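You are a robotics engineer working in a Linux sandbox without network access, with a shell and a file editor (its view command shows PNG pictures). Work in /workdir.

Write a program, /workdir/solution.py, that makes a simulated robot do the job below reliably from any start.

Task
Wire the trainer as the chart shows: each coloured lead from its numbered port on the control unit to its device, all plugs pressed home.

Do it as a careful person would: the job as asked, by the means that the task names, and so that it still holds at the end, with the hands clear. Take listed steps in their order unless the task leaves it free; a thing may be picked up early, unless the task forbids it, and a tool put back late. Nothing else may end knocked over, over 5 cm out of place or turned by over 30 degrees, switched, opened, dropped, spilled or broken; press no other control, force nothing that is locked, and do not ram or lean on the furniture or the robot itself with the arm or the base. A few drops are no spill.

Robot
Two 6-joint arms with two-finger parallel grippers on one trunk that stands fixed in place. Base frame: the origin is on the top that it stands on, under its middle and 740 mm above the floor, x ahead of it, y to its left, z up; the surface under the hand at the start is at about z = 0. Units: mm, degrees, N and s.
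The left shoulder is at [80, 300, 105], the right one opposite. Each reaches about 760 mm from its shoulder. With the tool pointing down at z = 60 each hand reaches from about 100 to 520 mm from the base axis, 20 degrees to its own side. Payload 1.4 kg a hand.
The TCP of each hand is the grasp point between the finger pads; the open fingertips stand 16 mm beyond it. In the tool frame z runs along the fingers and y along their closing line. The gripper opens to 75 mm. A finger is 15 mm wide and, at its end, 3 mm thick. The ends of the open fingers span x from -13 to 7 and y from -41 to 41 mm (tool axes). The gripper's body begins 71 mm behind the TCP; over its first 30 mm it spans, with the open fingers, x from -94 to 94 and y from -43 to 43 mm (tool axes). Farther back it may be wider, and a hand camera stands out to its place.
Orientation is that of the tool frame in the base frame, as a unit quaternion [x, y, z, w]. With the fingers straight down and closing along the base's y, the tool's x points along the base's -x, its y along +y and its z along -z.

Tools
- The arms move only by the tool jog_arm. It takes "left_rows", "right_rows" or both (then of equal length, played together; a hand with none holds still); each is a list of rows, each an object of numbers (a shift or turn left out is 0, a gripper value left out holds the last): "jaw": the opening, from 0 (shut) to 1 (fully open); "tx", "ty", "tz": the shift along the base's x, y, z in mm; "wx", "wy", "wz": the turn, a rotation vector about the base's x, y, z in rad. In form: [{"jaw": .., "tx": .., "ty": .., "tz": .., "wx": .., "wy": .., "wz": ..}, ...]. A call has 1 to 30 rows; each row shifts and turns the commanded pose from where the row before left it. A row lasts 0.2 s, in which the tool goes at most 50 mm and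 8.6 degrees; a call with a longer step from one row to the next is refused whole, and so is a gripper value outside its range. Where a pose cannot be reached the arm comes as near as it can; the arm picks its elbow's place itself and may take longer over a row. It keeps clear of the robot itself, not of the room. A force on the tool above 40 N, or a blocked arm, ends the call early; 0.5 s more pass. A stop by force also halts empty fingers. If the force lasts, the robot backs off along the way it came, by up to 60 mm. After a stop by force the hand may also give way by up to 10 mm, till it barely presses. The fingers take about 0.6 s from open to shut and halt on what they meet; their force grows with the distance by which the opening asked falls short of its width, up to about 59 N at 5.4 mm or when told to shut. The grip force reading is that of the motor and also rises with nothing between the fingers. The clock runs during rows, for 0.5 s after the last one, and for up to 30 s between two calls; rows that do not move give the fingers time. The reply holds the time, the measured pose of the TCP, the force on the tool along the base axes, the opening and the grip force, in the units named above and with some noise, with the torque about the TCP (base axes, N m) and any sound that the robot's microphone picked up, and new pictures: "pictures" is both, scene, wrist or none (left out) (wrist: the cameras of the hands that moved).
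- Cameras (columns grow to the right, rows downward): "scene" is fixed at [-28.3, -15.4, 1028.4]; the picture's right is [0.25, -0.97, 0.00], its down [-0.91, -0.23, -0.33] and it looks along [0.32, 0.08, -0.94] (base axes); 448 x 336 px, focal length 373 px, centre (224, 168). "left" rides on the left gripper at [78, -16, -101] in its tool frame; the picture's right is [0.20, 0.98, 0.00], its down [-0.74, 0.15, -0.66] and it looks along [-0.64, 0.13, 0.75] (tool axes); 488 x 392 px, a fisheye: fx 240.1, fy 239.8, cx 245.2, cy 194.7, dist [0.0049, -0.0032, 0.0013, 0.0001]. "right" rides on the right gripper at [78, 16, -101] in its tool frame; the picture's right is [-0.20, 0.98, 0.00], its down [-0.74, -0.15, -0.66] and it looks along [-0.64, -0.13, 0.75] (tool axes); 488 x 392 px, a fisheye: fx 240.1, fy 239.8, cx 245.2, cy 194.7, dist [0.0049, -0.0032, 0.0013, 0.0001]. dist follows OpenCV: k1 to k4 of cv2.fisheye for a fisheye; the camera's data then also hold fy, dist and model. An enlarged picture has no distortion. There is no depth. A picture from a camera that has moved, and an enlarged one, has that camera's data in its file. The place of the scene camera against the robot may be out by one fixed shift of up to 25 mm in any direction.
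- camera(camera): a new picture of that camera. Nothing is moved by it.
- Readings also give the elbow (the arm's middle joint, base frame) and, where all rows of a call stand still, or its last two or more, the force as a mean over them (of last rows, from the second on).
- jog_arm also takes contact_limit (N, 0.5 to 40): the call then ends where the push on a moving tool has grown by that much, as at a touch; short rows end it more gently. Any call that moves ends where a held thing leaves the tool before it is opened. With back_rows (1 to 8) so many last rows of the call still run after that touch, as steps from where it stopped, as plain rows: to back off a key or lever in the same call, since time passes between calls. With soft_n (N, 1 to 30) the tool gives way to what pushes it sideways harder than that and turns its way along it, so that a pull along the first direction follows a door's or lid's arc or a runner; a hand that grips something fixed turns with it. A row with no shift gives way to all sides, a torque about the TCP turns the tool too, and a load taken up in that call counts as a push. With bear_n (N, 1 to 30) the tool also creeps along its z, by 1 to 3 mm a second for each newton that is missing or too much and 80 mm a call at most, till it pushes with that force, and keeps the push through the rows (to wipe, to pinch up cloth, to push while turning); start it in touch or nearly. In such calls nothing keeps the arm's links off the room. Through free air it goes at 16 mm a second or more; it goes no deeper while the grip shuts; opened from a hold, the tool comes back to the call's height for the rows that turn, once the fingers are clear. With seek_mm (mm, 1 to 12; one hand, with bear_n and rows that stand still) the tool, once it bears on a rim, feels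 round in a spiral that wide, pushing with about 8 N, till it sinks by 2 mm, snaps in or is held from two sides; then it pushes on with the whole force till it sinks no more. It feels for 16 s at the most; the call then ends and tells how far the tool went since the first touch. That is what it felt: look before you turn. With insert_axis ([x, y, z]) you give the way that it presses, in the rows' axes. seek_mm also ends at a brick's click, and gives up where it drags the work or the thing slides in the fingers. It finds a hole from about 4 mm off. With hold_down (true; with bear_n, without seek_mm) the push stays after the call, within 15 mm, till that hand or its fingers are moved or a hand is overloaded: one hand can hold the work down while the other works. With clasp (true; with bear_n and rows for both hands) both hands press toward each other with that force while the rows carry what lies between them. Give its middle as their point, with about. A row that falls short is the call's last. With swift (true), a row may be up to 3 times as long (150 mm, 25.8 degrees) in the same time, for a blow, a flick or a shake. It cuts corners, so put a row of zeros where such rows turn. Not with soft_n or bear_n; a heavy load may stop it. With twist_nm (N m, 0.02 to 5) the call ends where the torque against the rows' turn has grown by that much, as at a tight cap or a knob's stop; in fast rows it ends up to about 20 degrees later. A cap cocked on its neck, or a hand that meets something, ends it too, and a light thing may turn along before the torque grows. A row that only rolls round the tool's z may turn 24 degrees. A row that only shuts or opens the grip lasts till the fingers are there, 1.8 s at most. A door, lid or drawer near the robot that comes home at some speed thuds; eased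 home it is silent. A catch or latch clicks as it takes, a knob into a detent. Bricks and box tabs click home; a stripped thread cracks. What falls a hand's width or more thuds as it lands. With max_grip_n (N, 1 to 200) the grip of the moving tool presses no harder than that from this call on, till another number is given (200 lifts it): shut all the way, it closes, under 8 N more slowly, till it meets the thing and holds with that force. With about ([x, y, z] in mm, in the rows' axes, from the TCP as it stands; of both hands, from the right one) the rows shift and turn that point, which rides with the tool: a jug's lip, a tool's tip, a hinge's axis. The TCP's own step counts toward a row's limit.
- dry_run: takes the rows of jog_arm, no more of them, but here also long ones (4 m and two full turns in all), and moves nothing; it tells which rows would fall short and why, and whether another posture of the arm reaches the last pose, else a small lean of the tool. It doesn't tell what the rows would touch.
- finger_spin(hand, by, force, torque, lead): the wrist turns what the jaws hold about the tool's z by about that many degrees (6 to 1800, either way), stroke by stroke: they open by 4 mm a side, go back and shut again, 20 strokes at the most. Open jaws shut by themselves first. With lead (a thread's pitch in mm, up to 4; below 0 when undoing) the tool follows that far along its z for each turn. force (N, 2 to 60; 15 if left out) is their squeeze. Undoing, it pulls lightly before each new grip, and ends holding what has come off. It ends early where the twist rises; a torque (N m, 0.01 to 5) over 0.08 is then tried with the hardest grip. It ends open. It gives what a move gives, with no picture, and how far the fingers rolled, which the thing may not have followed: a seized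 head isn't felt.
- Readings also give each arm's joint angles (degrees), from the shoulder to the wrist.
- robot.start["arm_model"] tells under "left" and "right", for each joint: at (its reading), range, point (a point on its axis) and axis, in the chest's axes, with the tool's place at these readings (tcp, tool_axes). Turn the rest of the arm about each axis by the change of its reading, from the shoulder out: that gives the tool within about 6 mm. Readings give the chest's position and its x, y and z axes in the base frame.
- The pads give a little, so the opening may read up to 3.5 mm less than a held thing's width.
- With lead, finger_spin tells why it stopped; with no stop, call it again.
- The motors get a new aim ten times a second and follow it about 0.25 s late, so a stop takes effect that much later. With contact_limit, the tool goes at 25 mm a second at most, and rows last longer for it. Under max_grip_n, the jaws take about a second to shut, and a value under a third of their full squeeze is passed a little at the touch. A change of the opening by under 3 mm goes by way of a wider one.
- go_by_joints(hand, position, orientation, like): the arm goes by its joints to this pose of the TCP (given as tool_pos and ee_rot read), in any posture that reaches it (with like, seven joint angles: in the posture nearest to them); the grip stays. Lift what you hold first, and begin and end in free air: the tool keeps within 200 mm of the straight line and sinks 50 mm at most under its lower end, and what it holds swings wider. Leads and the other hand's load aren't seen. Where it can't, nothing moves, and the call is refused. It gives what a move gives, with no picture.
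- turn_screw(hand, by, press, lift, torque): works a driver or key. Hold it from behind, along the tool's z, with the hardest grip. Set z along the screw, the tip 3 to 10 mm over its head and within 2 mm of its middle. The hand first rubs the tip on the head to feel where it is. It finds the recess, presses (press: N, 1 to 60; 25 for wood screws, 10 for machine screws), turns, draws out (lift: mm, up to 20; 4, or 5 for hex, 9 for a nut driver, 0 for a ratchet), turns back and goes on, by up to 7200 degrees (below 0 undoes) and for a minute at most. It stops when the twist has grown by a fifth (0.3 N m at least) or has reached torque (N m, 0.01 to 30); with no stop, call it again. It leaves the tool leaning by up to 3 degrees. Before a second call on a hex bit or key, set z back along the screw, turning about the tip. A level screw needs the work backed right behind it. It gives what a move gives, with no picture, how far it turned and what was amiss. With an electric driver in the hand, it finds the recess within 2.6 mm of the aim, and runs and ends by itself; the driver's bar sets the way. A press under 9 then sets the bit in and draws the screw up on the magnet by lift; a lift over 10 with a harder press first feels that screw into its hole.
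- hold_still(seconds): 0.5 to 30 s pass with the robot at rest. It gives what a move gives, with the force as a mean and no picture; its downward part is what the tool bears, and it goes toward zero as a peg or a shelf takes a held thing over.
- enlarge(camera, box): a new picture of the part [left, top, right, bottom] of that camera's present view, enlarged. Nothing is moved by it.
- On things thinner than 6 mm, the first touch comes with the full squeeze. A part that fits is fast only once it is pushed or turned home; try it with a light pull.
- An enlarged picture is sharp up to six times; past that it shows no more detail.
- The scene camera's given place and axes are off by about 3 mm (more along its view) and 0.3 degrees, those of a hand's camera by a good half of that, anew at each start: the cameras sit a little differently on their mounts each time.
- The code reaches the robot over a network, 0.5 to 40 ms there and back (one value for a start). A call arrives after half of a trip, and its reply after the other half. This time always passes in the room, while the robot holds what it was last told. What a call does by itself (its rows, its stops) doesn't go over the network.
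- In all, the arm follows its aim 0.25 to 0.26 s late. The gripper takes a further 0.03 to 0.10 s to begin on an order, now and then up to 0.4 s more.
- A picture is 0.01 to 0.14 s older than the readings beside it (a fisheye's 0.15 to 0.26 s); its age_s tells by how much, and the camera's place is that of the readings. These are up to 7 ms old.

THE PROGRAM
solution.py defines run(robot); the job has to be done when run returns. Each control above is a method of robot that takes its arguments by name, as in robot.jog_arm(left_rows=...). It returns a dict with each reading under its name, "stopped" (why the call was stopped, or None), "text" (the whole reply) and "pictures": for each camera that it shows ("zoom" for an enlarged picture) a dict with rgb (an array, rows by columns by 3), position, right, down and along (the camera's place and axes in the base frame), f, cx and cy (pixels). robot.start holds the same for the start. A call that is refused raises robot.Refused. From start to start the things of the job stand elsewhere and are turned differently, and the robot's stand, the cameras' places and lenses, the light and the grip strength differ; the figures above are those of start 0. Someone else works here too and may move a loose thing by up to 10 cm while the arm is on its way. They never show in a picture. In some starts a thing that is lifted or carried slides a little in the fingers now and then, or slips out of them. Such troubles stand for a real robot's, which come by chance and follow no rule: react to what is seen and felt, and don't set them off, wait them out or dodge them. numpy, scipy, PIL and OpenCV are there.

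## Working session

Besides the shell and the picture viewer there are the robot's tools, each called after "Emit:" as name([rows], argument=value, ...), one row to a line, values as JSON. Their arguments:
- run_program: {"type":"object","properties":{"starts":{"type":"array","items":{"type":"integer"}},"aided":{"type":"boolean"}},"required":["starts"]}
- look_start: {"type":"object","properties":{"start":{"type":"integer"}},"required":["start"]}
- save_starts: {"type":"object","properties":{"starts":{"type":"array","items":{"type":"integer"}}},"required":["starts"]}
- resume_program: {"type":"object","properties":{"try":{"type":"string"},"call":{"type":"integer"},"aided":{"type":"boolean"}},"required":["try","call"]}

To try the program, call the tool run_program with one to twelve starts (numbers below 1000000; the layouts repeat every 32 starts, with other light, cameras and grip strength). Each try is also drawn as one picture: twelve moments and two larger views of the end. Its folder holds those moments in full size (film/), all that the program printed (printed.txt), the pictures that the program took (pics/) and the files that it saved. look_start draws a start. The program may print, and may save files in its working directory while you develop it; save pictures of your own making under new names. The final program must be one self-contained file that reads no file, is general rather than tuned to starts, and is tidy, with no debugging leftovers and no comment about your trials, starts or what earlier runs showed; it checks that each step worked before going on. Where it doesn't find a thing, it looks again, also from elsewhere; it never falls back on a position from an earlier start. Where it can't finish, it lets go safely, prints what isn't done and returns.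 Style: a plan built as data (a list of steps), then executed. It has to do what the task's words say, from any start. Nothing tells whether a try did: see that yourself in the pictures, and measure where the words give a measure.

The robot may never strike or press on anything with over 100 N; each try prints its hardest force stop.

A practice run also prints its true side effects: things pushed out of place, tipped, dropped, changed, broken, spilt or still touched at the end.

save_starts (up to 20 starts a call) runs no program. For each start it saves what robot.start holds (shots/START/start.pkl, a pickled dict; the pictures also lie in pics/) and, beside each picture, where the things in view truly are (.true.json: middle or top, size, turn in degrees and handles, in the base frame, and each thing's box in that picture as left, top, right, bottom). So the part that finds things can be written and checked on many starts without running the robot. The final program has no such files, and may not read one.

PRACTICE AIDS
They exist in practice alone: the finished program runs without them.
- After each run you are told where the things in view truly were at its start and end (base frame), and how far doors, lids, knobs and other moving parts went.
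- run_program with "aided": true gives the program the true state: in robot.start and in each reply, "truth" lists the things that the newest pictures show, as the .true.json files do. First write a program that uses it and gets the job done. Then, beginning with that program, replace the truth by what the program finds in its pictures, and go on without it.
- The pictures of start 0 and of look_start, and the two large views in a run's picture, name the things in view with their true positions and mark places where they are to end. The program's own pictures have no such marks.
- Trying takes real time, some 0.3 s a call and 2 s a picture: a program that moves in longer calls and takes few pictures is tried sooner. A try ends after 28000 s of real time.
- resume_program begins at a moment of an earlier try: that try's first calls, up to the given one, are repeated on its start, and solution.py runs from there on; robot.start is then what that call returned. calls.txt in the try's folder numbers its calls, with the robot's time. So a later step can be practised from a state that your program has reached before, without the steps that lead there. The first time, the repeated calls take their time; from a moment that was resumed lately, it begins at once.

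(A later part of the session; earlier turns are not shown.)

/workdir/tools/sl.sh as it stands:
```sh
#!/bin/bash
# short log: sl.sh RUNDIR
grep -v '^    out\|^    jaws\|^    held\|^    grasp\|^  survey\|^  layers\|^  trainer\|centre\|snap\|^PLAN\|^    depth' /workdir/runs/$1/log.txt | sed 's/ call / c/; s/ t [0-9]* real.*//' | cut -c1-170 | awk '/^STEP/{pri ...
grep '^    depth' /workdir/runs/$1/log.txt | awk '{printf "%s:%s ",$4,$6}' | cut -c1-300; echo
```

Emit:
run_program(starts=[37,66,67,70,71,72,74,75,77,78,79,81])

```text
start 37: the program ran to its end; ended at 1711 s after 1573 calls; force stops 0; side effects: none; picture: runs/045_start37/film.png
truly, at the start (base frame, mm): red patch lead middle [268.0, 11.0, 3.0]; red plug middle [392.0, 27.0, 8.0], turned -100.0 degrees; red plug middle [376.0, -51.0, 8.0], turned -103.0 degrees; yellow patch lead middle [274.0, -290.0, 4.0]; yellow plug middle [388.0, -334.0, 8.0], turned -127.0 degrees; yellow plug middle [338.0, -397.0, 8.0], turned -131.0 degrees; blue patch lead middle [225.0, 94.0, 4.0]; blue plug middle [347.0, 153.0, 8.0], turned -73.0 degrees; blue plug middle [336.0, 68.0, 8.0], turned -76.0 degrees; green patch lead middle [306.0, -223.0, 4.0]; green plug middle [404.0, -149.0, 8.0], turned -71.0 degrees; green plug middle [433.0, -224.0, 8.0], turned -73.0 degrees; wiring chart middle [680.0, -82.0, 188.0], turned -88.0 degrees; yellow block middle [455.0, -615.0, 13.0], turned -69.0 degrees; red block middle [355.0, -625.0, 13.0], turned -99.0 degrees
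truly, at the end (base frame, mm): red patch lead middle [390.0, -142.0, 27.0]; red plug middle [480.0, -36.0, 34.0], turned 98.0 degrees; red plug middle [480.0, -280.0, 34.0], turned 61.0 degrees; yellow patch lead middle [382.0, 45.0, 14.0]; yellow plug middle [480.0, 175.0, 34.0], turned -90.0 degrees; yellow plug middle [480.0, -82.0, 34.0], turned -90.0 degrees; blue patch lead middle [382.0, -256.0, 15.0]; blue plug middle [480.0, -128.0, 34.0], turned -90.0 degrees; blue plug middle [480.0, -385.0, 34.0], turned -90.0 degrees; green patch lead middle [381.0, -62.0, 15.0]; green plug middle [480.0, 70.0, 34.0], turned -90.0 degrees; green plug middle [480.0, -174.0, 34.0], turned -90.0 degrees; red block middle [355.0, -625.0, 13.0], turned -99.0 degrees; yellow block middle [455.0, -615.0, 13.0], turned -69.0 degrees; forearm link middle [443.0, -778.0, 267.0], turned to -0.0 degrees (shut 0.0, open 90.0); upper arm link middle [442.0, -777.0, 162.0], turned to 0.0 degrees (shut 0.0, open 90.0)
truly, parts that move: forearm link turns from 0 (shut) to 90 (open) degrees: -0 at the start, -0 to -0 on the way, -0 at the end; upper arm link turns from 0 (shut) to 90 (open) degrees: 0 at the start, 0 to 0 on the way, 0 at the end; arm turret turns from -30 (shut) to 90 (open) degrees: -0 at the start, -0 to -0 on the way, -0 at the end; suction wrist turns from 0 (shut) to 120 (open) degrees: 0 at the start, 0 to 0 on the way, 0 at the end
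Trying anew: the right arm was stopped: out of reach.
Trying anew: the hand does not get over the red plug.
Trying anew: the hand does not get over the red plug.
Trying anew: the plug sits too far back in the fingers.
Trying anew: the fingers shut on 0.0 mm, which is not the lead alone.
All leads are wired as the chart shows.
steps 32 pics 846

start 66: the program ran to its end; ended at 1074 s after 1002 calls; force stops 0; side effects: none; picture: runs/045_start66/film.png
truly, at the start (base frame, mm): red patch lead middle [275.0, 126.0, 3.0]; red plug middle [397.0, 152.0, 8.0], turned -97.0 degrees; red plug middle [388.0, 73.0, 8.0], turned -97.0 degrees; yellow patch lead middle [299.0, -137.0, 3.0]; yellow plug middle [422.0, -118.0, 8.0], turned -100.0 degrees; yellow plug middle [408.0, -197.0, 8.0], turned -100.0 degrees; blue patch lead middle [335.0, 273.0, 3.0]; blue plug middle [450.0, 319.0, 8.0], turned -87.0 degrees; blue plug middle [455.0, 239.0, 8.0], turned -87.0 degrees; green patch lead middle [320.0, -24.0, 3.0]; green plug middle [437.0, 19.0, 8.0], turned -88.0 degrees; green plug middle [440.0, -61.0, 8.0], turned -88.0 degrees; yellow block middle [455.0, -465.0, 13.0], turned -69.0 degrees; red block middle [355.0, -475.0, 13.0], turned -99.0 degrees; upper arm link middle [442.0, -627.0, 162.0], turned to 0.0 degrees (shut 0.0, open 90.0); arm turret middle [442.0, -627.0, 61.0], turned to -0.0 degrees (shut -30.0, open 90.0)
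truly, at the end (base frame, mm): red patch lead middle [378.0, -6.0, 16.0]; red plug middle [480.0, 114.0, 34.0], turned -90.0 degrees; red plug middle [480.0, -130.0, 34.0], turned -90.0 degrees; yellow patch lead middle [382.0, 195.0, 15.0]; yellow plug middle [480.0, 325.0, 34.0], turned -90.0 degrees; yellow plug middle [480.0, 68.0, 34.0], turned -90.0 degrees; blue patch lead middle [383.0, -100.0, 19.0]; blue plug middle [480.0, 22.0, 34.0], turned 129.0 degrees; blue plug middle [480.0, -235.0, 34.0], turned -90.0 degrees; green patch lead middle [379.0, 99.0, 14.0]; green plug middle [480.0, 220.0, 34.0], turned -89.0 degrees; green plug middle [480.0, -24.0, 34.0], turned -90.0 degrees; red block middle [355.0, -475.0, 13.0], turned -99.0 degrees; upper arm link middle [442.0, -627.0, 162.0], turned to 0.0 degrees (shut 0.0, open 90.0); yellow block middle [455.0, -465.0, 13.0], turned -69.0 degrees; arm turret middle [442.0, -627.0, 61.0], turned to -0.0 degrees (shut -30.0, open 90.0)
truly, parts that move: upper arm link turns from 0 (shut) to 90 (open) degrees: 0 at the start, 0 to 0 on the way, 0 at the end; arm turret turns from -30 (shut) to 90 (open) degrees: -0 at the start, -0 to -0 on the way, -0 at the end; forearm link turns from 0 (shut) to 90 (open) degrees: -0 at the start, -0 to -0 on the way, -0 at the end; suction wrist turns from 0 (shut) to 120 (open) degrees: 0 at the start, 0 to 0 on the way, 0 at the end
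All leads are wired as the chart shows.
steps 19 pics 527

start 67: the program ran to its end; ended at 1128 s after 1075 calls; force stops 0; side effects: none; picture: runs/045_start67/film.png
truly, at the start (base frame, mm): red patch lead middle [291.0, 166.0, 3.0]; red plug middle [415.0, 177.0, 8.0], turned -104.0 degrees; red plug middle [396.0, 99.0, 8.0], turned -104.0 degrees; yellow patch lead middle [254.0, -187.0, 3.0]; yellow plug middle [378.0, -175.0, 8.0], turned -103.0 degrees; yellow plug middle [359.0, -253.0, 8.0], turned -103.0 degrees; blue patch lead middle [194.0, 353.0, 3.0]; blue plug middle [318.0, 353.0, 8.0], turned -108.0 degrees; blue plug middle [293.0, 277.0, 8.0], turned -108.0 degrees; green patch lead middle [249.0, -30.0, 3.0]; green plug middle [361.0, 24.0, 8.0], turned -83.0 degrees; green plug middle [371.0, -56.0, 8.0], turned -83.0 degrees; yellow block middle [405.0, -465.0, 13.0], turned -69.0 degrees; red block middle [305.0, -475.0, 13.0], turned -99.0 degrees; wiring chart middle [625.0, 39.0, 188.0], turned -90.0 degrees; upper arm link middle [392.0, -627.0, 162.0], turned to 0.0 degrees (shut 0.0, open 90.0)
truly, at the end (base frame, mm): red patch lead middle [329.0, -20.0, 31.0]; red plug middle [430.0, 114.0, 34.0], turned -89.0 degrees; red plug middle [428.0, -130.0, 34.0], turned -89.0 degrees; yellow patch lead middle [281.0, 9.0, 12.0]; yellow plug middle [396.0, 32.0, 13.0], turned 117.0 degrees; yellow plug middle [253.0, -71.0, 8.0], turned -37.0 degrees; blue patch lead middle [332.0, -98.0, 20.0]; blue plug middle [430.0, 22.0, 34.0], turned -101.0 degrees; blue plug middle [430.0, -235.0, 34.0], turned -90.0 degrees; green patch lead middle [328.0, 97.0, 17.0]; green plug middle [430.0, 220.0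, 34.0], turned -90.0 degrees; green plug middle [430.0, -24.0, 34.0], turned -90.0 degrees; red block middle [305.0, -475.0, 13.0], turned -99.0 degrees; forearm link middle [393.0, -628.0, 267.0], turned to -0.0 degrees (shut 0.0, open 90.0); upper arm link middle [392.0, -627.0, 162.0], turned to 0.0 degrees (shut 0.0, open 90.0); yellow block middle [405.0, -465.0, 13.0], turned -69.0 degrees
truly, parts that move: upper arm link turns from 0 (shut) to 90 (open) degrees: 0 at the start, 0 to 0 on the way, 0 at the end; arm turret turns from -30 (shut) to 90 (open) degrees: -0 at the start, -0 to -0 on the way, -0 at the end; forearm link turns from 0 (shut) to 90 (open) degrees: -0 at the start, -0 to -0 on the way, -0 at the end; suction wrist turns from 0 (shut) to 120 (open) degrees: 0 at the start, 0 to 0 on the way, 0 at the end
Trying anew: another lead lies in the way of the blue plug.
Trying anew: another lead lies in the way of the blue plug.
Trying anew: the hand does not get over the yellow plug.
No step is left, but not all is wired. Looking at everything anew.
Not done: yellow lead in socket BEAM, yellow lead in socket 2
steps 21 pics 603

start 70: the program ran to its end; ended at 931 s after 858 calls; force stops 0; side effects: none; picture: runs/045_start70/film.png
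truly, at the start (base frame, mm): red patch lead middle [318.0, 120.0, 3.0]; red plug middle [427.0, 169.0, 8.0], turned -78.0 degrees; red plug middle [443.0, 91.0, 8.0], turned -78.0 degrees; yellow patch lead middle [245.0, -191.0, 3.0]; yellow plug middle [355.0, -132.0, 8.0], turned -80.0 degrees; yellow plug middle [368.0, -210.0, 8.0], turned -80.0 degrees; blue patch lead middle [242.0, 334.0, 3.0]; blue plug middle [349.0, 399.0, 8.0], turned -77.0 degrees; blue plug middle [366.0, 321.0, 8.0], turned -77.0 degrees; green patch lead middle [253.0, 36.0, 3.0]; green plug middle [371.0, 74.0, 8.0], turned -91.0 degrees; green plug middle [370.0, -6.0, 8.0], turned -91.0 degrees; yellow block middle [455.0, -415.0, 13.0], turned -69.0 degrees; red block middle [355.0, -425.0, 13.0], turned -99.0 degrees; upper arm link middle [442.0, -577.0, 162.0], turned to 0.0 degrees (shut 0.0, open 90.0); arm turret middle [442.0, -577.0, 61.0], turned to -0.0 degrees (shut -30.0, open 90.0)
truly, at the end (base frame, mm): red patch lead middle [379.0, 48.0, 15.0]; red plug middle [480.0, 164.0, 34.0], turned -90.0 degrees; red plug middle [480.0, -80.0, 34.0], turned -90.0 degrees; yellow patch lead middle [382.0, 245.0, 15.0]; yellow plug middle [480.0, 375.0, 34.0], turned -90.0 degrees; yellow plug middle [480.0, 118.0, 34.0], turned -90.0 degrees; blue patch lead middle [381.0, -55.0, 15.0]; blue plug middle [480.0, 72.0, 34.0], turned -90.0 degrees; blue plug middle [480.0, -185.0, 33.0], turned -90.0 degrees; green patch lead middle [387.0, 142.0, 29.0]; green plug middle [480.0, 270.0, 34.0], turned 90.0 degrees; green plug middle [480.0, 26.0, 34.0], turned 130.0 degrees; red block middle [355.0, -425.0, 13.0], turned -99.0 degrees; forearm link middle [443.0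, -578.0, 267.0], turned to -0.0 degrees (shut 0.0, open 90.0); upper arm link middle [442.0, -577.0, 162.0], turned to 0.0 degrees (shut 0.0, open 90.0); arm turret middle [442.0, -577.0, 61.0], turned to -0.0 degrees (shut -30.0, open 90.0)
truly, parts that move: upper arm link turns from 0 (shut) to 90 (open) degrees: 0 at the start, 0 to 0 on the way, 0 at the end; arm turret turns from -30 (shut) to 90 (open) degrees: -0 at the start, -0 to -0 on the way, -0 at the end; forearm link turns from 0 (shut) to 90 (open) degrees: -0 at the start, -0 to -0 on the way, -0 at the end; suction wrist turns from 0 (shut) to 120 (open) degrees: 0 at the start, 0 to 0 on the way, 0 at the end
All leads are wired as the chart shows.
steps 16 pics 451

start 71: the program ran to its end; ended at 1257 s after 1117 calls; force stops 0; side effects: none; picture: runs/045_start71/film.png
truly, at the start (base frame, mm): red patch lead middle [294.0, 116.0, 3.0]; red plug middle [409.0, 166.0, 8.0], turned -85.0 degrees; red plug middle [415.0, 86.0, 8.0], turned -85.0 degrees; yellow patch lead middle [231.0, -223.0, 3.0]; yellow plug middle [351.0, -191.0, 8.0], turned -94.0 degrees; yellow plug middle [346.0, -270.0, 8.0], turned -94.0 degrees; blue patch lead middle [212.0, 192.0, 3.0]; blue plug middle [303.0, 278.0, 8.0], turned -65.0 degrees; blue plug middle [336.0, 205.0, 8.0], turned -65.0 degrees; green patch lead middle [279.0, -74.0, 3.0]; green plug middle [392.0, -20.0, 8.0], turned -83.0 degrees; green plug middle [402.0, -99.0, 8.0], turned -83.0 degrees; yellow block middle [405.0, -515.0, 13.0], turned -69.0 degrees; red block middle [305.0, -525.0, 13.0], turned -99.0 degrees; wiring chart middle [638.0, -7.0, 188.0], turned -90.0 degrees; upper arm link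 middle [392.0, -677.0, 162.0], turned to 0.0 degrees (shut 0.0, open 90.0)
truly, at the end (base frame, mm): red patch lead middle [329.0, -56.0, 15.0]; red plug middle [430.0, 64.0, 34.0], turned -90.0 degrees; red plug middle [430.0, -180.0, 34.0], turned -90.0 degrees; yellow patch lead middle [334.0, 142.0, 21.0]; yellow plug middle [430.0, 275.0, 34.0], turned -90.0 degrees; yellow plug middle [430.0, 18.0, 34.0], turned -90.0 degrees; blue patch lead middle [331.0, -154.0, 16.0]; blue plug middle [430.0, -28.0, 34.0], turned -90.0 degrees; blue plug middle [430.0, -285.0, 34.0], turned -90.0 degrees; green patch lead middle [328.0, 49.0, 19.0]; green plug middle [430.0, 170.0, 34.0], turned 140.0 degrees; green plug middle [430.0, -74.0, 34.0], turned -90.0 degrees; red block middle [305.0, -525.0, 13.0], turned -99.0 degrees; forearm link middle [393.0, -678.0, 267.0], turned to -0.0 degrees (shut 0.0, open 90.0); yellow block middle [405.0, -515.0, 13.0], turned -69.0 degrees; upper arm link middle [392.0, -677.0, 162.0], turned to 0.0 degrees (shut 0.0, open 90.0)
truly, parts that move: upper arm link turns from 0 (shut) to 90 (open) degrees: 0 at the start, 0 to 0 on the way, 0 at the end; arm turret turns from -30 (shut) to 90 (open) degrees: -0 at the start, -0 to -0 on the way, -0 at the end; forearm link turns from 0 (shut) to 90 (open) degrees: -0 at the start, -0 to -0 on the way, -0 at the end
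All leads are wired as the chart shows.
steps 22 pics 575

start 72: the program ran to its end; ended at 1348 s after 1233 calls; force stops 0; side effects: none; picture: runs/045_start72/film.png
truly, at the start (base frame, mm): red patch lead middle [277.0, -70.0, 3.0]; red plug middle [397.0, -37.0, 8.0], turned -93.0 degrees; red plug middle [392.0, -117.0, 8.0], turned -93.0 degrees; yellow patch lead middle [270.0, -391.0, 3.0]; yellow plug middle [386.0, -345.0, 8.0], turned -87.0 degrees; yellow plug middle [390.0, -425.0, 8.0], turned -87.0 degrees; blue patch lead middle [279.0, 75.0, 3.0]; blue plug middle [372.0, 158.0, 8.0], turned -67.0 degrees; blue plug middle [403.0, 84.0, 8.0], turned -67.0 degrees; green patch lead middle [278.0, -213.0, 3.0]; green plug middle [400.0, -190.0, 8.0], turned -98.0 degrees; green plug middle [389.0, -270.0, 8.0], turned -98.0 degrees; wiring chart middle [630.0, -141.0, 188.0], turned -88.0 degrees; yellow block middle [405.0, -615.0, 13.0], turned -69.0 degrees; red block middle [305.0, -625.0, 13.0], turned -99.0 degrees
truly, at the end (base frame, mm): red patch lead middle [329.0, -161.0, 21.0]; red plug middle [430.0, -36.0, 34.0], turned -90.0 degrees; red plug middle [430.0, -280.0, 34.0], turned -90.0 degrees; yellow patch lead middle [240.0, -107.0, 14.0]; yellow plug middle [301.0, -19.0, 8.0], turned -164.0 degrees; yellow plug middle [224.0, -111.0, 8.0], turned -123.0 degrees; blue patch lead middle [333.0, -252.0, 21.0]; blue plug middle [430.0, -128.0, 34.0], turned -90.0 degrees; blue plug middle [430.0, -385.0, 34.0], turned -90.0 degrees; green patch lead middle [328.0, -55.0, 20.0]; green plug middle [430.0, 70.0, 34.0], turned -90.0 degrees; green plug middle [430.0, -174.0, 34.0], turned -90.0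 degrees; red block middle [305.0, -625.0, 13.0], turned -99.0 degrees; yellow block middle [405.0, -615.0, 13.0], turned -69.0 degrees; forearm link middle [393.0, -778.0, 267.0], turned to -0.0 degrees (shut 0.0, open 90.0); upper arm link middle [392.0, -777.0, 162.0], turned to 0.0 degrees (shut 0.0, open 90.0)
truly, parts that move: upper arm link turns from 0 (shut) to 90 (open) degrees: 0 at the start, 0 to 0 on the way, 0 at the end; arm turret turns from -30 (shut) to 90 (open) degrees: -0 at the start, -0 to -0 on the way, -0 at the end; forearm link turns from 0 (shut) to 90 (open) degrees: -0 at the start, -0 to -0 on the way, -0 at the end
Trying anew: another lead lies in the way of the yellow plug.
Trying anew: the plug cannot be made out in the fingers.
Trying anew: another lead lies in the way of the yellow plug.
No step is left, but not all is wired. Looking at everything anew.
Not done: yellow lead in socket BEAM, yellow lead in socket 2
steps 25 pics 660

start 74: the program ran to its end; ended at 1084 s after 999 calls; force stops 0; side effects: none; picture: runs/045_start74/film.png
truly, at the start (base frame, mm): red patch lead middle [187.0, 39.0, 3.0]; red plug middle [316.0, 83.0, 8.0], turned -77.0 degrees; red plug middle [290.0, 14.0, 8.0], turned -78.0 degrees; yellow patch lead middle [288.0, -165.0, 3.0]; yellow plug middle [412.0, -183.0, 8.0], turned -117.0 degrees; yellow plug middle [376.0, -254.0, 8.0], turned -117.0 degrees; blue patch lead middle [204.0, 258.0, 3.0]; blue plug middle [327.0, 236.0, 8.0], turned -119.0 degrees; blue plug middle [289.0, 166.0, 8.0], turned -119.0 degrees; green patch lead middle [221.0, -64.0, 3.0]; green plug middle [341.0, -38.0, 8.0], turned -92.0 degrees; green plug middle [337.0,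 -105.0, 8.0], turned -93.0 degrees; yellow block middle [405.0, -515.0, 13.0], turned -69.0 degrees; red block middle [305.0, -525.0, 13.0], turned -99.0 degrees; wiring chart middle [626.0, -12.0, 188.0], turned -91.0 degrees; upper arm link middle [392.0, -677.0, 162.0], turned to 0.0 degrees (shut 0.0, open 90.0)
truly, at the end (base frame, mm): red patch lead middle [328.0, -56.0, 16.0]; red plug middle [430.0, 64.0, 34.0], turned -90.0 degrees; red plug middle [430.0, -180.0, 34.0], turned -90.0 degrees; yellow patch lead middle [332.0, 145.0, 15.0]; yellow plug middle [430.0, 275.0, 34.0], turned -90.0 degrees; yellow plug middle [430.0, 18.0, 34.0], turned -90.0 degrees; blue patch lead middle [332.0, -155.0, 15.0]; blue plug middle [430.0, -28.0, 34.0], turned -90.0 degrees; blue plug middle [430.0, -285.0, 34.0], turned -90.0 degrees; green patch lead middle [329.0, 50.0, 13.0]; green plug middle [430.0, 170.0, 33.0], turned -90.0 degrees; green plug middle [430.0, -74.0, 33.0], turned -90.0 degrees; red block middle [305.0, -525.0, 13.0], turned -99.0 degrees; yellow block middle [405.0, -515.0, 13.0], turned -69.0 degrees; forearm link middle [393.0, -678.0, 267.0], turned to -0.0 degrees (shut 0.0, open 90.0); upper arm link middle [392.0, -677.0, 162.0], turned to 0.0 degrees (shut 0.0, open 90.0)
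truly, parts that move: upper arm link turns from 0 (shut) to 90 (open) degrees: 0 at the start, 0 to 0 on the way, 0 at the end; arm turret turns from -30 (shut) to 90 (open) degrees: -0 at the start, -0 to -0 on the way, -0 at the end; forearm link turns from 0 (shut) to 90 (open) degrees: -0 at the start, -0 to -0 on the way, -0 at the end; suction wrist turns from 0 (shut) to 120 (open) degrees: 0 at the start, 0 to 0 on the way, 0 at the end
All leads are wired as the chart shows.
steps 19 pics 524

start 75: the program ran to its end; ended at 1297 s after 1190 calls; force stops 0; side effects: none; picture: runs/045_start75/film.png
truly, at the start (base frame, mm): red patch lead middle [280.0, 29.0, 3.0]; red plug middle [388.0, 92.0, 8.0], turned -78.0 degrees; red plug middle [404.0, 13.0, 8.0], turned -78.0 degrees; yellow patch lead middle [268.0, -273.0, 3.0]; yellow plug middle [389.0, -244.0, 8.0], turned -95.0 degrees; yellow plug middle [382.0, -324.0, 8.0], turned -95.0 degrees; blue patch lead middle [250.0, 261.0, 3.0]; blue plug middle [373.0, 240.0, 8.0], turned -118.0 degrees; blue plug middle [335.0, 169.0, 8.0], turned -118.0 degrees; green patch lead middle [256.0, -71.0, 3.0]; green plug middle [379.0, -50.0, 8.0], turned -99.0 degrees; green plug middle [366.0, -129.0, 8.0], turned -99.0 degrees; yellow block middle [405.0, -515.0, 13.0], turned -69.0 degrees; red block middle [305.0, -525.0, 13.0], turned -99.0 degrees; wiring chart middle [631.0, 11.0, 188.0], turned -90.0 degrees; upper arm link middle [392.0, -677.0, 162.0], turned to 0.0 degrees (shut 0.0, open 90.0)
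truly, at the end (base frame, mm): red patch lead middle [329.0, -56.0, 14.0]; red plug middle [430.0, 64.0, 34.0], turned -90.0 degrees; red plug middle [430.0, -180.0, 34.0], turned -90.0 degrees; yellow patch lead middle [333.0, 143.0, 18.0]; yellow plug middle [430.0, 275.0, 34.0], turned -90.0 degrees; yellow plug middle [430.0, 18.0, 34.0], turned 35.0 degrees; blue patch lead middle [333.0, -151.0, 20.0]; blue plug middle [430.0, -28.0, 34.0], turned -90.0 degrees; blue plug middle [430.0, -285.0, 33.0], turned -90.0 degrees; green patch lead middle [329.0, 47.0, 15.0]; green plug middle [430.0, 170.0, 34.0], turned -90.0 degrees; green plug middle [429.0, -74.0, 33.0], turned -90.0 degrees; red block middle [305.0, -525.0, 13.0], turned -99.0 degrees; forearm link middle [393.0, -678.0, 267.0], turned to -0.0 degrees (shut 0.0, open 90.0); yellow block middle [405.0, -515.0, 13.0], turned -69.0 degrees; upper arm link middle [392.0, -677.0, 162.0], turned to 0.0 degrees (shut 0.0, open 90.0)
truly, parts that move: upper arm link turns from 0 (shut) to 90 (open) degrees: 0 at the start, 0 to 0 on the way, 0 at the end; arm turret turns from -30 (shut) to 90 (open) degrees: -0 at the start, -0 to -0 on the way, -0 at the end; forearm link turns from 0 (shut) to 90 (open) degrees: -0 at the start, -0 to -0 on the way, -0 at the end; suction wrist turns from 0 (shut) to 120 (open) degrees: 0 at the start, 0 to 0 on the way, 0 at the end
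All leads are wired as the chart shows.
steps 23 pics 621

start 77: the program ran to its end; ended at 1675 s after 1500 calls; force stops 0; side effects: none; picture: runs/045_start77/film.png
truly, at the start (base frame, mm): red patch lead middle [273.0, 140.0, 3.0]; red plug middle [401.0, 135.0, 8.0], turned -116.0 degrees; red plug middle [366.0, 63.0, 8.0], turned -116.0 degrees; yellow patch lead middle [198.0, -261.0, 3.0]; yellow plug middle [288.0, -175.0, 8.0], turned -65.0 degrees; yellow plug middle [322.0, -248.0, 8.0], turned -65.0 degrees; blue patch lead middle [232.0, 261.0, 3.0]; blue plug middle [356.0, 244.0, 8.0], turned -117.0 degrees; blue plug middle [320.0, 172.0, 8.0], turned -117.0 degrees; green patch lead middle [199.0, -41.0, 3.0]; green plug middle [312.0, 12.0, 8.0], turned -83.0 degrees; green plug middle [321.0, -67.0, 8.0], turned -83.0 degrees; yellow block middle [405.0, -515.0, 13.0], turned -69.0 degrees; red block middle [305.0, -525.0, 13.0], turned -99.0 degrees; wiring chart middle [630.0, -27.0, 188.0], turned -91.0 degrees; upper arm link middle [392.0, -677.0, 162.0], turned to 0.0 degrees (shut 0.0, open 90.0)
truly, at the end (base frame, mm): red patch lead middle [330.0, -62.0, 13.0]; red plug middle [430.0, 64.0, 34.0], turned -89.0 degrees; red plug middle [430.0, -180.0, 34.0], turned -90.0 degrees; yellow patch lead middle [358.0, 140.0, 33.0]; yellow plug middle [430.0, 275.0, 34.0], turned -101.0 degrees; yellow plug middle [430.0, 18.0, 34.0], turned -75.0 degrees; blue patch lead middle [337.0, -155.0, 26.0]; blue plug middle [430.0, -28.0, 34.0], turned 62.0 degrees; blue plug middle [430.0, -285.0, 34.0], turned -170.0 degrees; green patch lead middle [329.0, 47.0, 20.0]; green plug middle [430.0,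 170.0, 34.0], turned -89.0 degrees; green plug middle [430.0, -74.0, 34.0], turned -90.0 degrees; red block middle [305.0, -525.0, 13.0], turned -99.0 degrees; forearm link middle [393.0, -678.0, 267.0], turned to -0.0 degrees (shut 0.0, open 90.0); yellow block middle [405.0, -515.0, 13.0], turned -69.0 degrees; upper arm link middle [392.0, -677.0, 162.0], turned to 0.0 degrees (shut 0.0, open 90.0)
truly, parts that move: upper arm link turns from 0 (shut) to 90 (open) degrees: 0 at the start, 0 to 0 on the way, 0 at the end; arm turret turns from -30 (shut) to 90 (open) degrees: -0 at the start, -0 to -0 on the way, -0 at the end; forearm link turns from 0 (shut) to 90 (open) degrees: -0 at the start, -0 to -0 on the way, -0 at the end; suction wrist turns from 0 (shut) to 120 (open) degrees: 0 at the start, 0 to 0 on the way, 0 at the end
Trying anew: the lead is caught and holds the hand back.
All leads are wired as the chart shows.
steps 30 pics 783

start 78: the program ran to its end; ended at 1300 s after 1221 calls; force stops 0; side effects: none; picture: runs/045_start78/film.png
truly, at the start (base frame, mm): red patch lead middle [213.0, -26.0, 3.0]; red plug middle [285.0, 76.0, 8.0], turned -54.0 degrees; red plug middle [332.0, 11.0, 8.0], turned -54.0 degrees; yellow patch lead middle [279.0, -258.0, 3.0]; yellow plug middle [398.0, -221.0, 8.0], turned -92.0 degrees; yellow plug middle [396.0, -301.0, 8.0], turned -92.0 degrees; blue patch lead middle [235.0, 233.0, 3.0]; blue plug middle [359.0, 229.0, 8.0], turned -111.0 degrees; blue plug middle [331.0, 154.0, 8.0], turned -111.0 degrees; green patch lead middle [264.0, -129.0, 3.0]; green plug middle [385.0, -100.0, 8.0], turned -95.0 degrees; green plug middle [378.0, -179.0, 8.0], turned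 -95.0 degrees; yellow block middle [405.0, -515.0, 13.0], turned -69.0 degrees; red block middle [305.0, -525.0, 13.0], turned -99.0 degrees; wiring chart middle [632.0, -5.0, 188.0], turned -90.0 degrees; upper arm link middle [392.0, -677.0, 162.0], turned to 0.0 degrees (shut 0.0, open 90.0)
truly, at the end (base frame, mm): red patch lead middle [329.0, -57.0, 15.0]; red plug middle [430.0, 64.0, 34.0], turned -90.0 degrees; red plug middle [430.0, -180.0, 34.0], turned -90.0 degrees; yellow patch lead middle [340.0, 140.0, 27.0]; yellow plug middle [430.0, 275.0, 33.0], turned 90.0 degrees; yellow plug middle [429.0, 19.0, 34.0], turned 92.0 degrees; blue patch lead middle [331.0, -155.0, 16.0]; blue plug middle [430.0, -28.0, 34.0], turned -90.0 degrees; blue plug middle [430.0, -285.0, 34.0], turned -90.0 degrees; green patch lead middle [329.0, 47.0, 14.0]; green plug middle [430.0, 170.0, 34.0], turned -90.0 degrees; green plug middle [430.0, -74.0, 34.0], turned -90.0 degrees; red block middle [305.0, -525.0, 13.0], turned -99.0 degrees; forearm link middle [393.0, -678.0, 267.0], turned to -0.0 degrees (shut 0.0, open 90.0); yellow block middle [405.0, -515.0, 13.0], turned -69.0 degrees; suction wrist middle [391.0, -675.0, 338.0], turned to 0.0 degrees (shut 0.0, open 120.0)
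truly, parts that move: upper arm link turns from 0 (shut) to 90 (open) degrees: 0 at the start, 0 to 0 on the way, 0 at the end; arm turret turns from -30 (shut) to 90 (open) degrees: -0 at the start, -0 to -0 on the way, -0 at the end; forearm link turns from 0 (shut) to 90 (open) degrees: -0 at the start, -0 to -0 on the way, -0 at the end; suction wrist turns from 0 (shut) to 120 (open) degrees: 0 at the start, 0 to 0 on the way, 0 at the end
Trying anew: the yellow plug is not where it was seen.
Trying anew: the yellow plug is not where it was seen.
Trying anew: the yellow plug is not where it was seen.
Trying anew: another lead lies in the way of the yellow plug.
Trying anew: the yellow plug is not where it was seen.
Trying anew: another lead lies in the way of the yellow plug.
Trying anew: another lead lies in the way of the yellow plug.
Trying anew: the hand does not get over the yellow plug.
Trying anew: another lead lies in the way of the yellow plug.
All leads are wired as the chart shows.
steps 29 pics 666

start 79: the program ran to its end; ended at 1120 s after 1019 calls; force stops 0; side effects: none; picture: runs/045_start79/film.png
truly, at the start (base frame, mm): red patch lead middle [343.0, 11.0, 3.0]; red plug middle [462.0, 47.0, 8.0], turned -92.0 degrees; red plug middle [460.0, -33.0, 8.0], turned -92.0 degrees; yellow patch lead middle [337.0, -450.0, 3.0]; yellow plug middle [441.0, -382.0, 8.0], turned -76.0 degrees; yellow plug middle [461.0, -459.0, 8.0], turned -76.0 degrees; blue patch lead middle [251.0, 201.0, 3.0]; blue plug middle [375.0, 202.0, 8.0], turned -108.0 degrees; blue plug middle [350.0, 126.0, 8.0], turned -108.0 degrees; green patch lead middle [307.0, -191.0, 3.0]; green plug middle [401.0, -110.0, 8.0], turned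 -68.0 degrees; green plug middle [432.0, -184.0, 8.0], turned -68.0 degrees; yellow block middle [455.0, -615.0, 13.0], turned -69.0 degrees; red block middle [355.0, -625.0, 13.0], turned -99.0 degrees; wiring chart middle [674.0, -46.0, 188.0], turned -91.0 degrees
truly, at the end (base frame, mm): red patch lead middle [379.0, -156.0, 15.0]; red plug middle [480.0, -36.0, 34.0], turned -90.0 degrees; red plug middle [480.0, -280.0, 34.0], turned -90.0 degrees; yellow patch lead middle [392.0, 49.0, 26.0]; yellow plug middle [479.0, 175.0, 34.0], turned 165.0 degrees; yellow plug middle [480.0, -82.0, 34.0], turned 90.0 degrees; blue patch lead middle [381.0, -255.0, 16.0]; blue plug middle [480.0, -128.0, 34.0], turned -90.0 degrees; blue plug middle [480.0, -385.0, 34.0], turned -90.0 degrees; green patch lead middle [385.0, -59.0, 26.0]; green plug middle [480.0, 70.0, 34.0], turned 90.0 degrees; green plug middle [480.0, -174.0, 34.0], turned -90.0 degrees; red block middle [355.0, -625.0, 13.0], turned -99.0 degrees; yellow block middle [455.0, -615.0, 13.0], turned -69.0 degrees; forearm link middle [443.0, -778.0, 267.0], turned to -0.0 degrees (shut 0.0, open 90.0); suction wrist middle [441.0, -775.0, 338.0], turned to 0.0 degrees (shut 0.0, open 120.0)
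truly, parts that move: forearm link turns from 0 (shut) to 90 (open) degrees: -0 at the start, -0 to -0 on the way, -0 at the end; upper arm link turns from 0 (shut) to 90 (open) degrees: 0 at the start, 0 to 0 on the way, 0 at the end; arm turret turns from -30 (shut) to 90 (open) degrees: -0 at the start, -0 to -0 on the way, -0 at the end; suction wrist turns from 0 (shut) to 120 (open) degrees: 0 at the start, 0 to 0 on the way, 0 at the end
All leads are wired as the chart shows.
steps 19 pics 549

start 81: the program ran to its end; ended at 1120 s after 1042 calls; force stops 0; side effects: none; picture: runs/045_start81/film.png
truly, at the start (base frame, mm): red patch lead middle [231.0, 71.0, 3.0]; red plug middle [329.0, 147.0, 8.0], turned -71.0 degrees; red plug middle [355.0, 71.0, 8.0], turned -71.0 degrees; yellow patch lead middle [282.0, -291.0, 3.0]; yellow plug middle [364.0, -198.0, 8.0], turned -60.0 degrees; yellow plug middle [404.0, -268.0, 8.0], turned -60.0 degrees; blue patch lead middle [275.0, 173.0, 3.0]; blue plug middle [353.0, 261.0, 8.0], turned -52.0 degrees; blue plug middle [402.0, 198.0, 8.0], turned -52.0 degrees; green patch lead middle [279.0, -52.0, 3.0]; green plug middle [403.0, -43.0, 8.0], turned -104.0 degrees; green plug middle [384.0, -120.0, 8.0], turned -104.0 degrees; yellow block middle [405.0, -515.0, 13.0], turned -69.0 degrees; red block middle [305.0, -525.0, 13.0], turned -99.0 degrees; wiring chart middle [627.0, -25.0, 188.0], turned -89.0 degrees; upper arm link middle [392.0, -677.0, 162.0], turned to 0.0 degrees (shut 0.0, open 90.0)
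truly, at the end (base frame, mm): red patch lead middle [329.0, -56.0, 16.0]; red plug middle [430.0, 64.0, 34.0], turned -90.0 degrees; red plug middle [430.0, -180.0, 34.0], turned -90.0 degrees; yellow patch lead middle [332.0, 146.0, 15.0]; yellow plug middle [430.0, 275.0, 34.0], turned -90.0 degrees; yellow plug middle [430.0, 18.0, 34.0], turned -90.0 degrees; blue patch lead middle [340.0, -149.0, 29.0]; blue plug middle [430.0, -28.0, 34.0], turned 44.0 degrees; blue plug middle [430.0, -285.0, 34.0], turned 20.0 degrees; green patch lead middle [329.0, 49.0, 14.0]; green plug middle [430.0, 170.0, 34.0], turned -90.0 degrees; green plug middle [430.0, -74.0, 34.0], turned -90.0 degrees; red block middle [305.0, -525.0, 13.0], turned -99.0 degrees; yellow block middle [405.0, -515.0, 13.0], turned -69.0 degrees; forearm link middle [393.0, -678.0, 267.0], turned to -0.0 degrees (shut 0.0, open 90.0); upper arm link middle [392.0, -677.0, 162.0], turned to 0.0 degrees (shut 0.0, open 90.0)
truly, parts that move: upper arm link turns from 0 (shut) to 90 (open) degrees: 0 at the start, 0 to 0 on the way, 0 at the end; arm turret turns from -30 (shut) to 90 (open) degrees: -0 at the start, -0 to -0 on the way, -0 at the end; forearm link turns from 0 (shut) to 90 (open) degrees: -0 at the start, -0 to -0 on the way, -0 at the end
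All leads are wired as the chart shows.
steps 20 pics 542
```

```bash
cd /workdir
for s in 67 72; do bash tools/sl.sh 045_start$s | grep -v cost | cut -c1-330; grep -m1 ^PLAN runs/045_start$s/log.txt; done; cat tools/st.py; python3 tools/st.py 045_start67; cp view/a.png view/b.png; python3 tools/st.py 045_start72
```

```text
 | 1 R:gr(-155,-160,0) c40 p30 | 2 L:gl(-180,40,0) c83 p52
 | 3 L:rr(-105,-40,0) c133 p79 | 4 L:r1 c176 p101 | 5 R:rMO c230 p130
 | 6 R:g4 c290 p161 | 7 L:gCO c366 p203
 | 8 R:yl(-80,0,0) c420 p231 | 9 R:yr(-205,-80,0) c464 p253
 | 10 L:br(-80,100,0) c509 p275 | 11 L:bl(-155,180,0) c556 p300 | 12 L:br(-80,-100,0) c602 p324
 | 13 L:bl(-105,80,0)(0, 0, pc649 | 14 R:br(-130,-160,0) c693 p372
 | 15 L:b3 c740 p397
    IN THE WAY 746
  TROUBLE 746 another lead lies in the way of the blue plug
 | 16 L:bl(-105,80,0)(-42, 35, pc763
    IN THE WAY 769
  TROUBLE 769 another lead lies in the way of the blue plug
 | 17 R:b3 c786 p431
    BESIDE 792
 | 18 R:bVA c850 p466
    BESIDE 856
    868 ['heard: pop']
 | 19 R:yl(-80,100,0) c942 p519
  TROUBLE 948 the hand does not get over the yellow plug
 | 20 R:r1 c965 p536
END calls 1075 t 1126.7 pics 603 real 1998
COLOUR:10.2 1:-inf 3:10.3 4:10.4 MOTOR:9.1 VALVE:10.4 1:-inf 

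PLAN R:gr(-155,-160,0) L:gl(-180,40,0) L:rr(-105,-40,0) L:r1 R:rMO R:g4 L:gCO L:br(-205,20,0) R:yl(-80,-100,0) R:yr(-155,-180,0) L:yl(-80,100,0) R:y2 L:yBE L:bl(-80,100,0) L:br(-80,-100,0) L:b3 R:bVA
 | 1 L:bl(-105,380,0) c40 p30 | 2 L:br(-105,300,0) c90 p56
 | 3 R:rr(-130,-200,0) c135 p78 | 4 R:rl(-205,-20,0) c182 p102
 | 5 R:gl(-80,80,0) c225 p124 | 6 R:g4 c271 p148 | 7 L:gCO c325 p177
 | 8 R:yl(-130,-80,0) c386 p209 | 9 R:yr(-80,-160,0) c430 p231 | 10 R:yl(-80,100,0) c473 p253 | 11 R:y2 c518 p276 | 12 L:yBE c584 p312
 | 13 R:rMO c639 p340 | 14 R:r1 c693 p369
 | 15 L:br(-80,100,0) c758 p403 | 16 L:bl(-205,180,0) c801 p424
 | 17 R:br(-105,-100,0) c844 p444
    BESIDE 850
    863 ['heard: pop, pop']
 | 18 R:yr(-205,-80,100)(0, 0, pc931
 | 19 R:b3 c973 p513 | 20 R:bVA c1029 p542
 | 21 R:yl(-80,100,0) c1086 p573
    IN THE WAY 1091
  TROUBLE 1091 another lead lies in the way of the yellow plug
 | 22 R:yr(-205,0,0)(0, 0, pc1105
  TROUBLE 1125 the plug cannot be made out in the fingers
 | 23 R:yl(-80,100,0) c1141 p604
    IN THE WAY 1146
  TROUBLE 1146 another lead lies in the way of the yellow plug
 | 24 R:yr(-205,0,0)(0, 0, pc1160
    LOOK FAILED 1163 right F10/0.23 (-208.3,-109.3,60.5|-31)
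    LOOK FAILED 1171 right F0/0.00 (-209.3,-120.7,51.2|-30)
END calls 1233 t 1347.2 pics 660 real 2317
BEAM:-inf COLOUR:10.3 1:10.6 2:-inf 4:10.4 MOTOR:10.3 BEAM:-inf 2:-inf 

PLAN L:bl(-105,380,0) L:br(-105,300,0) L:rl(-80,240,0) R:rr(-155,160,0) R:gl(-80,80,0) R:g4 L:gCO R:rr(-180,-40,0) L:r1 R:rMO R:yl(-80,-100,0) R:yr(-130,-180,0) R:yl(-205,100,0) R:y2 L:yBE L:br(-80,100,0) L:bl(-105,180,0) R:br(-80,-100,0) R:b3 R:bVA
import sys,cv2,numpy as np
im=cv2.imread(f'/workdir/runs/{sys.argv[1]}/steps.png'); H,W=294,560
out=sys.argv.pop() if sys.argv[-1].isalpha() else 'a'
ks=[int(k) for k in sys.argv[2:]] or range(im.shape[0]//H*3)
t=[im[k//3*H:k//3*H+H,k%3*W:k%3*W+W][:255,30:530].copy() for k in ks]
for a,k in zip(t,ks): a[:17,:230]=np.where((im[k//3*H:k//3*H+17,k%3*W:k%3*W+230]@[1,1,-1]<-60)[...,None],0,255)
t=[a for a in t if a[20:].any()]; t+=[0*t[0]]*(-len(t)%5)
o=np.vstack([np.hstack(t[k:k+5]) for k in range(0,len(t),5)])
cv2.imwrite(f'/workdir/view/{out}.png',cv2.resize(o,None,fx=.68,fy=.68,interpolation=cv2.INTER_AREA))
```

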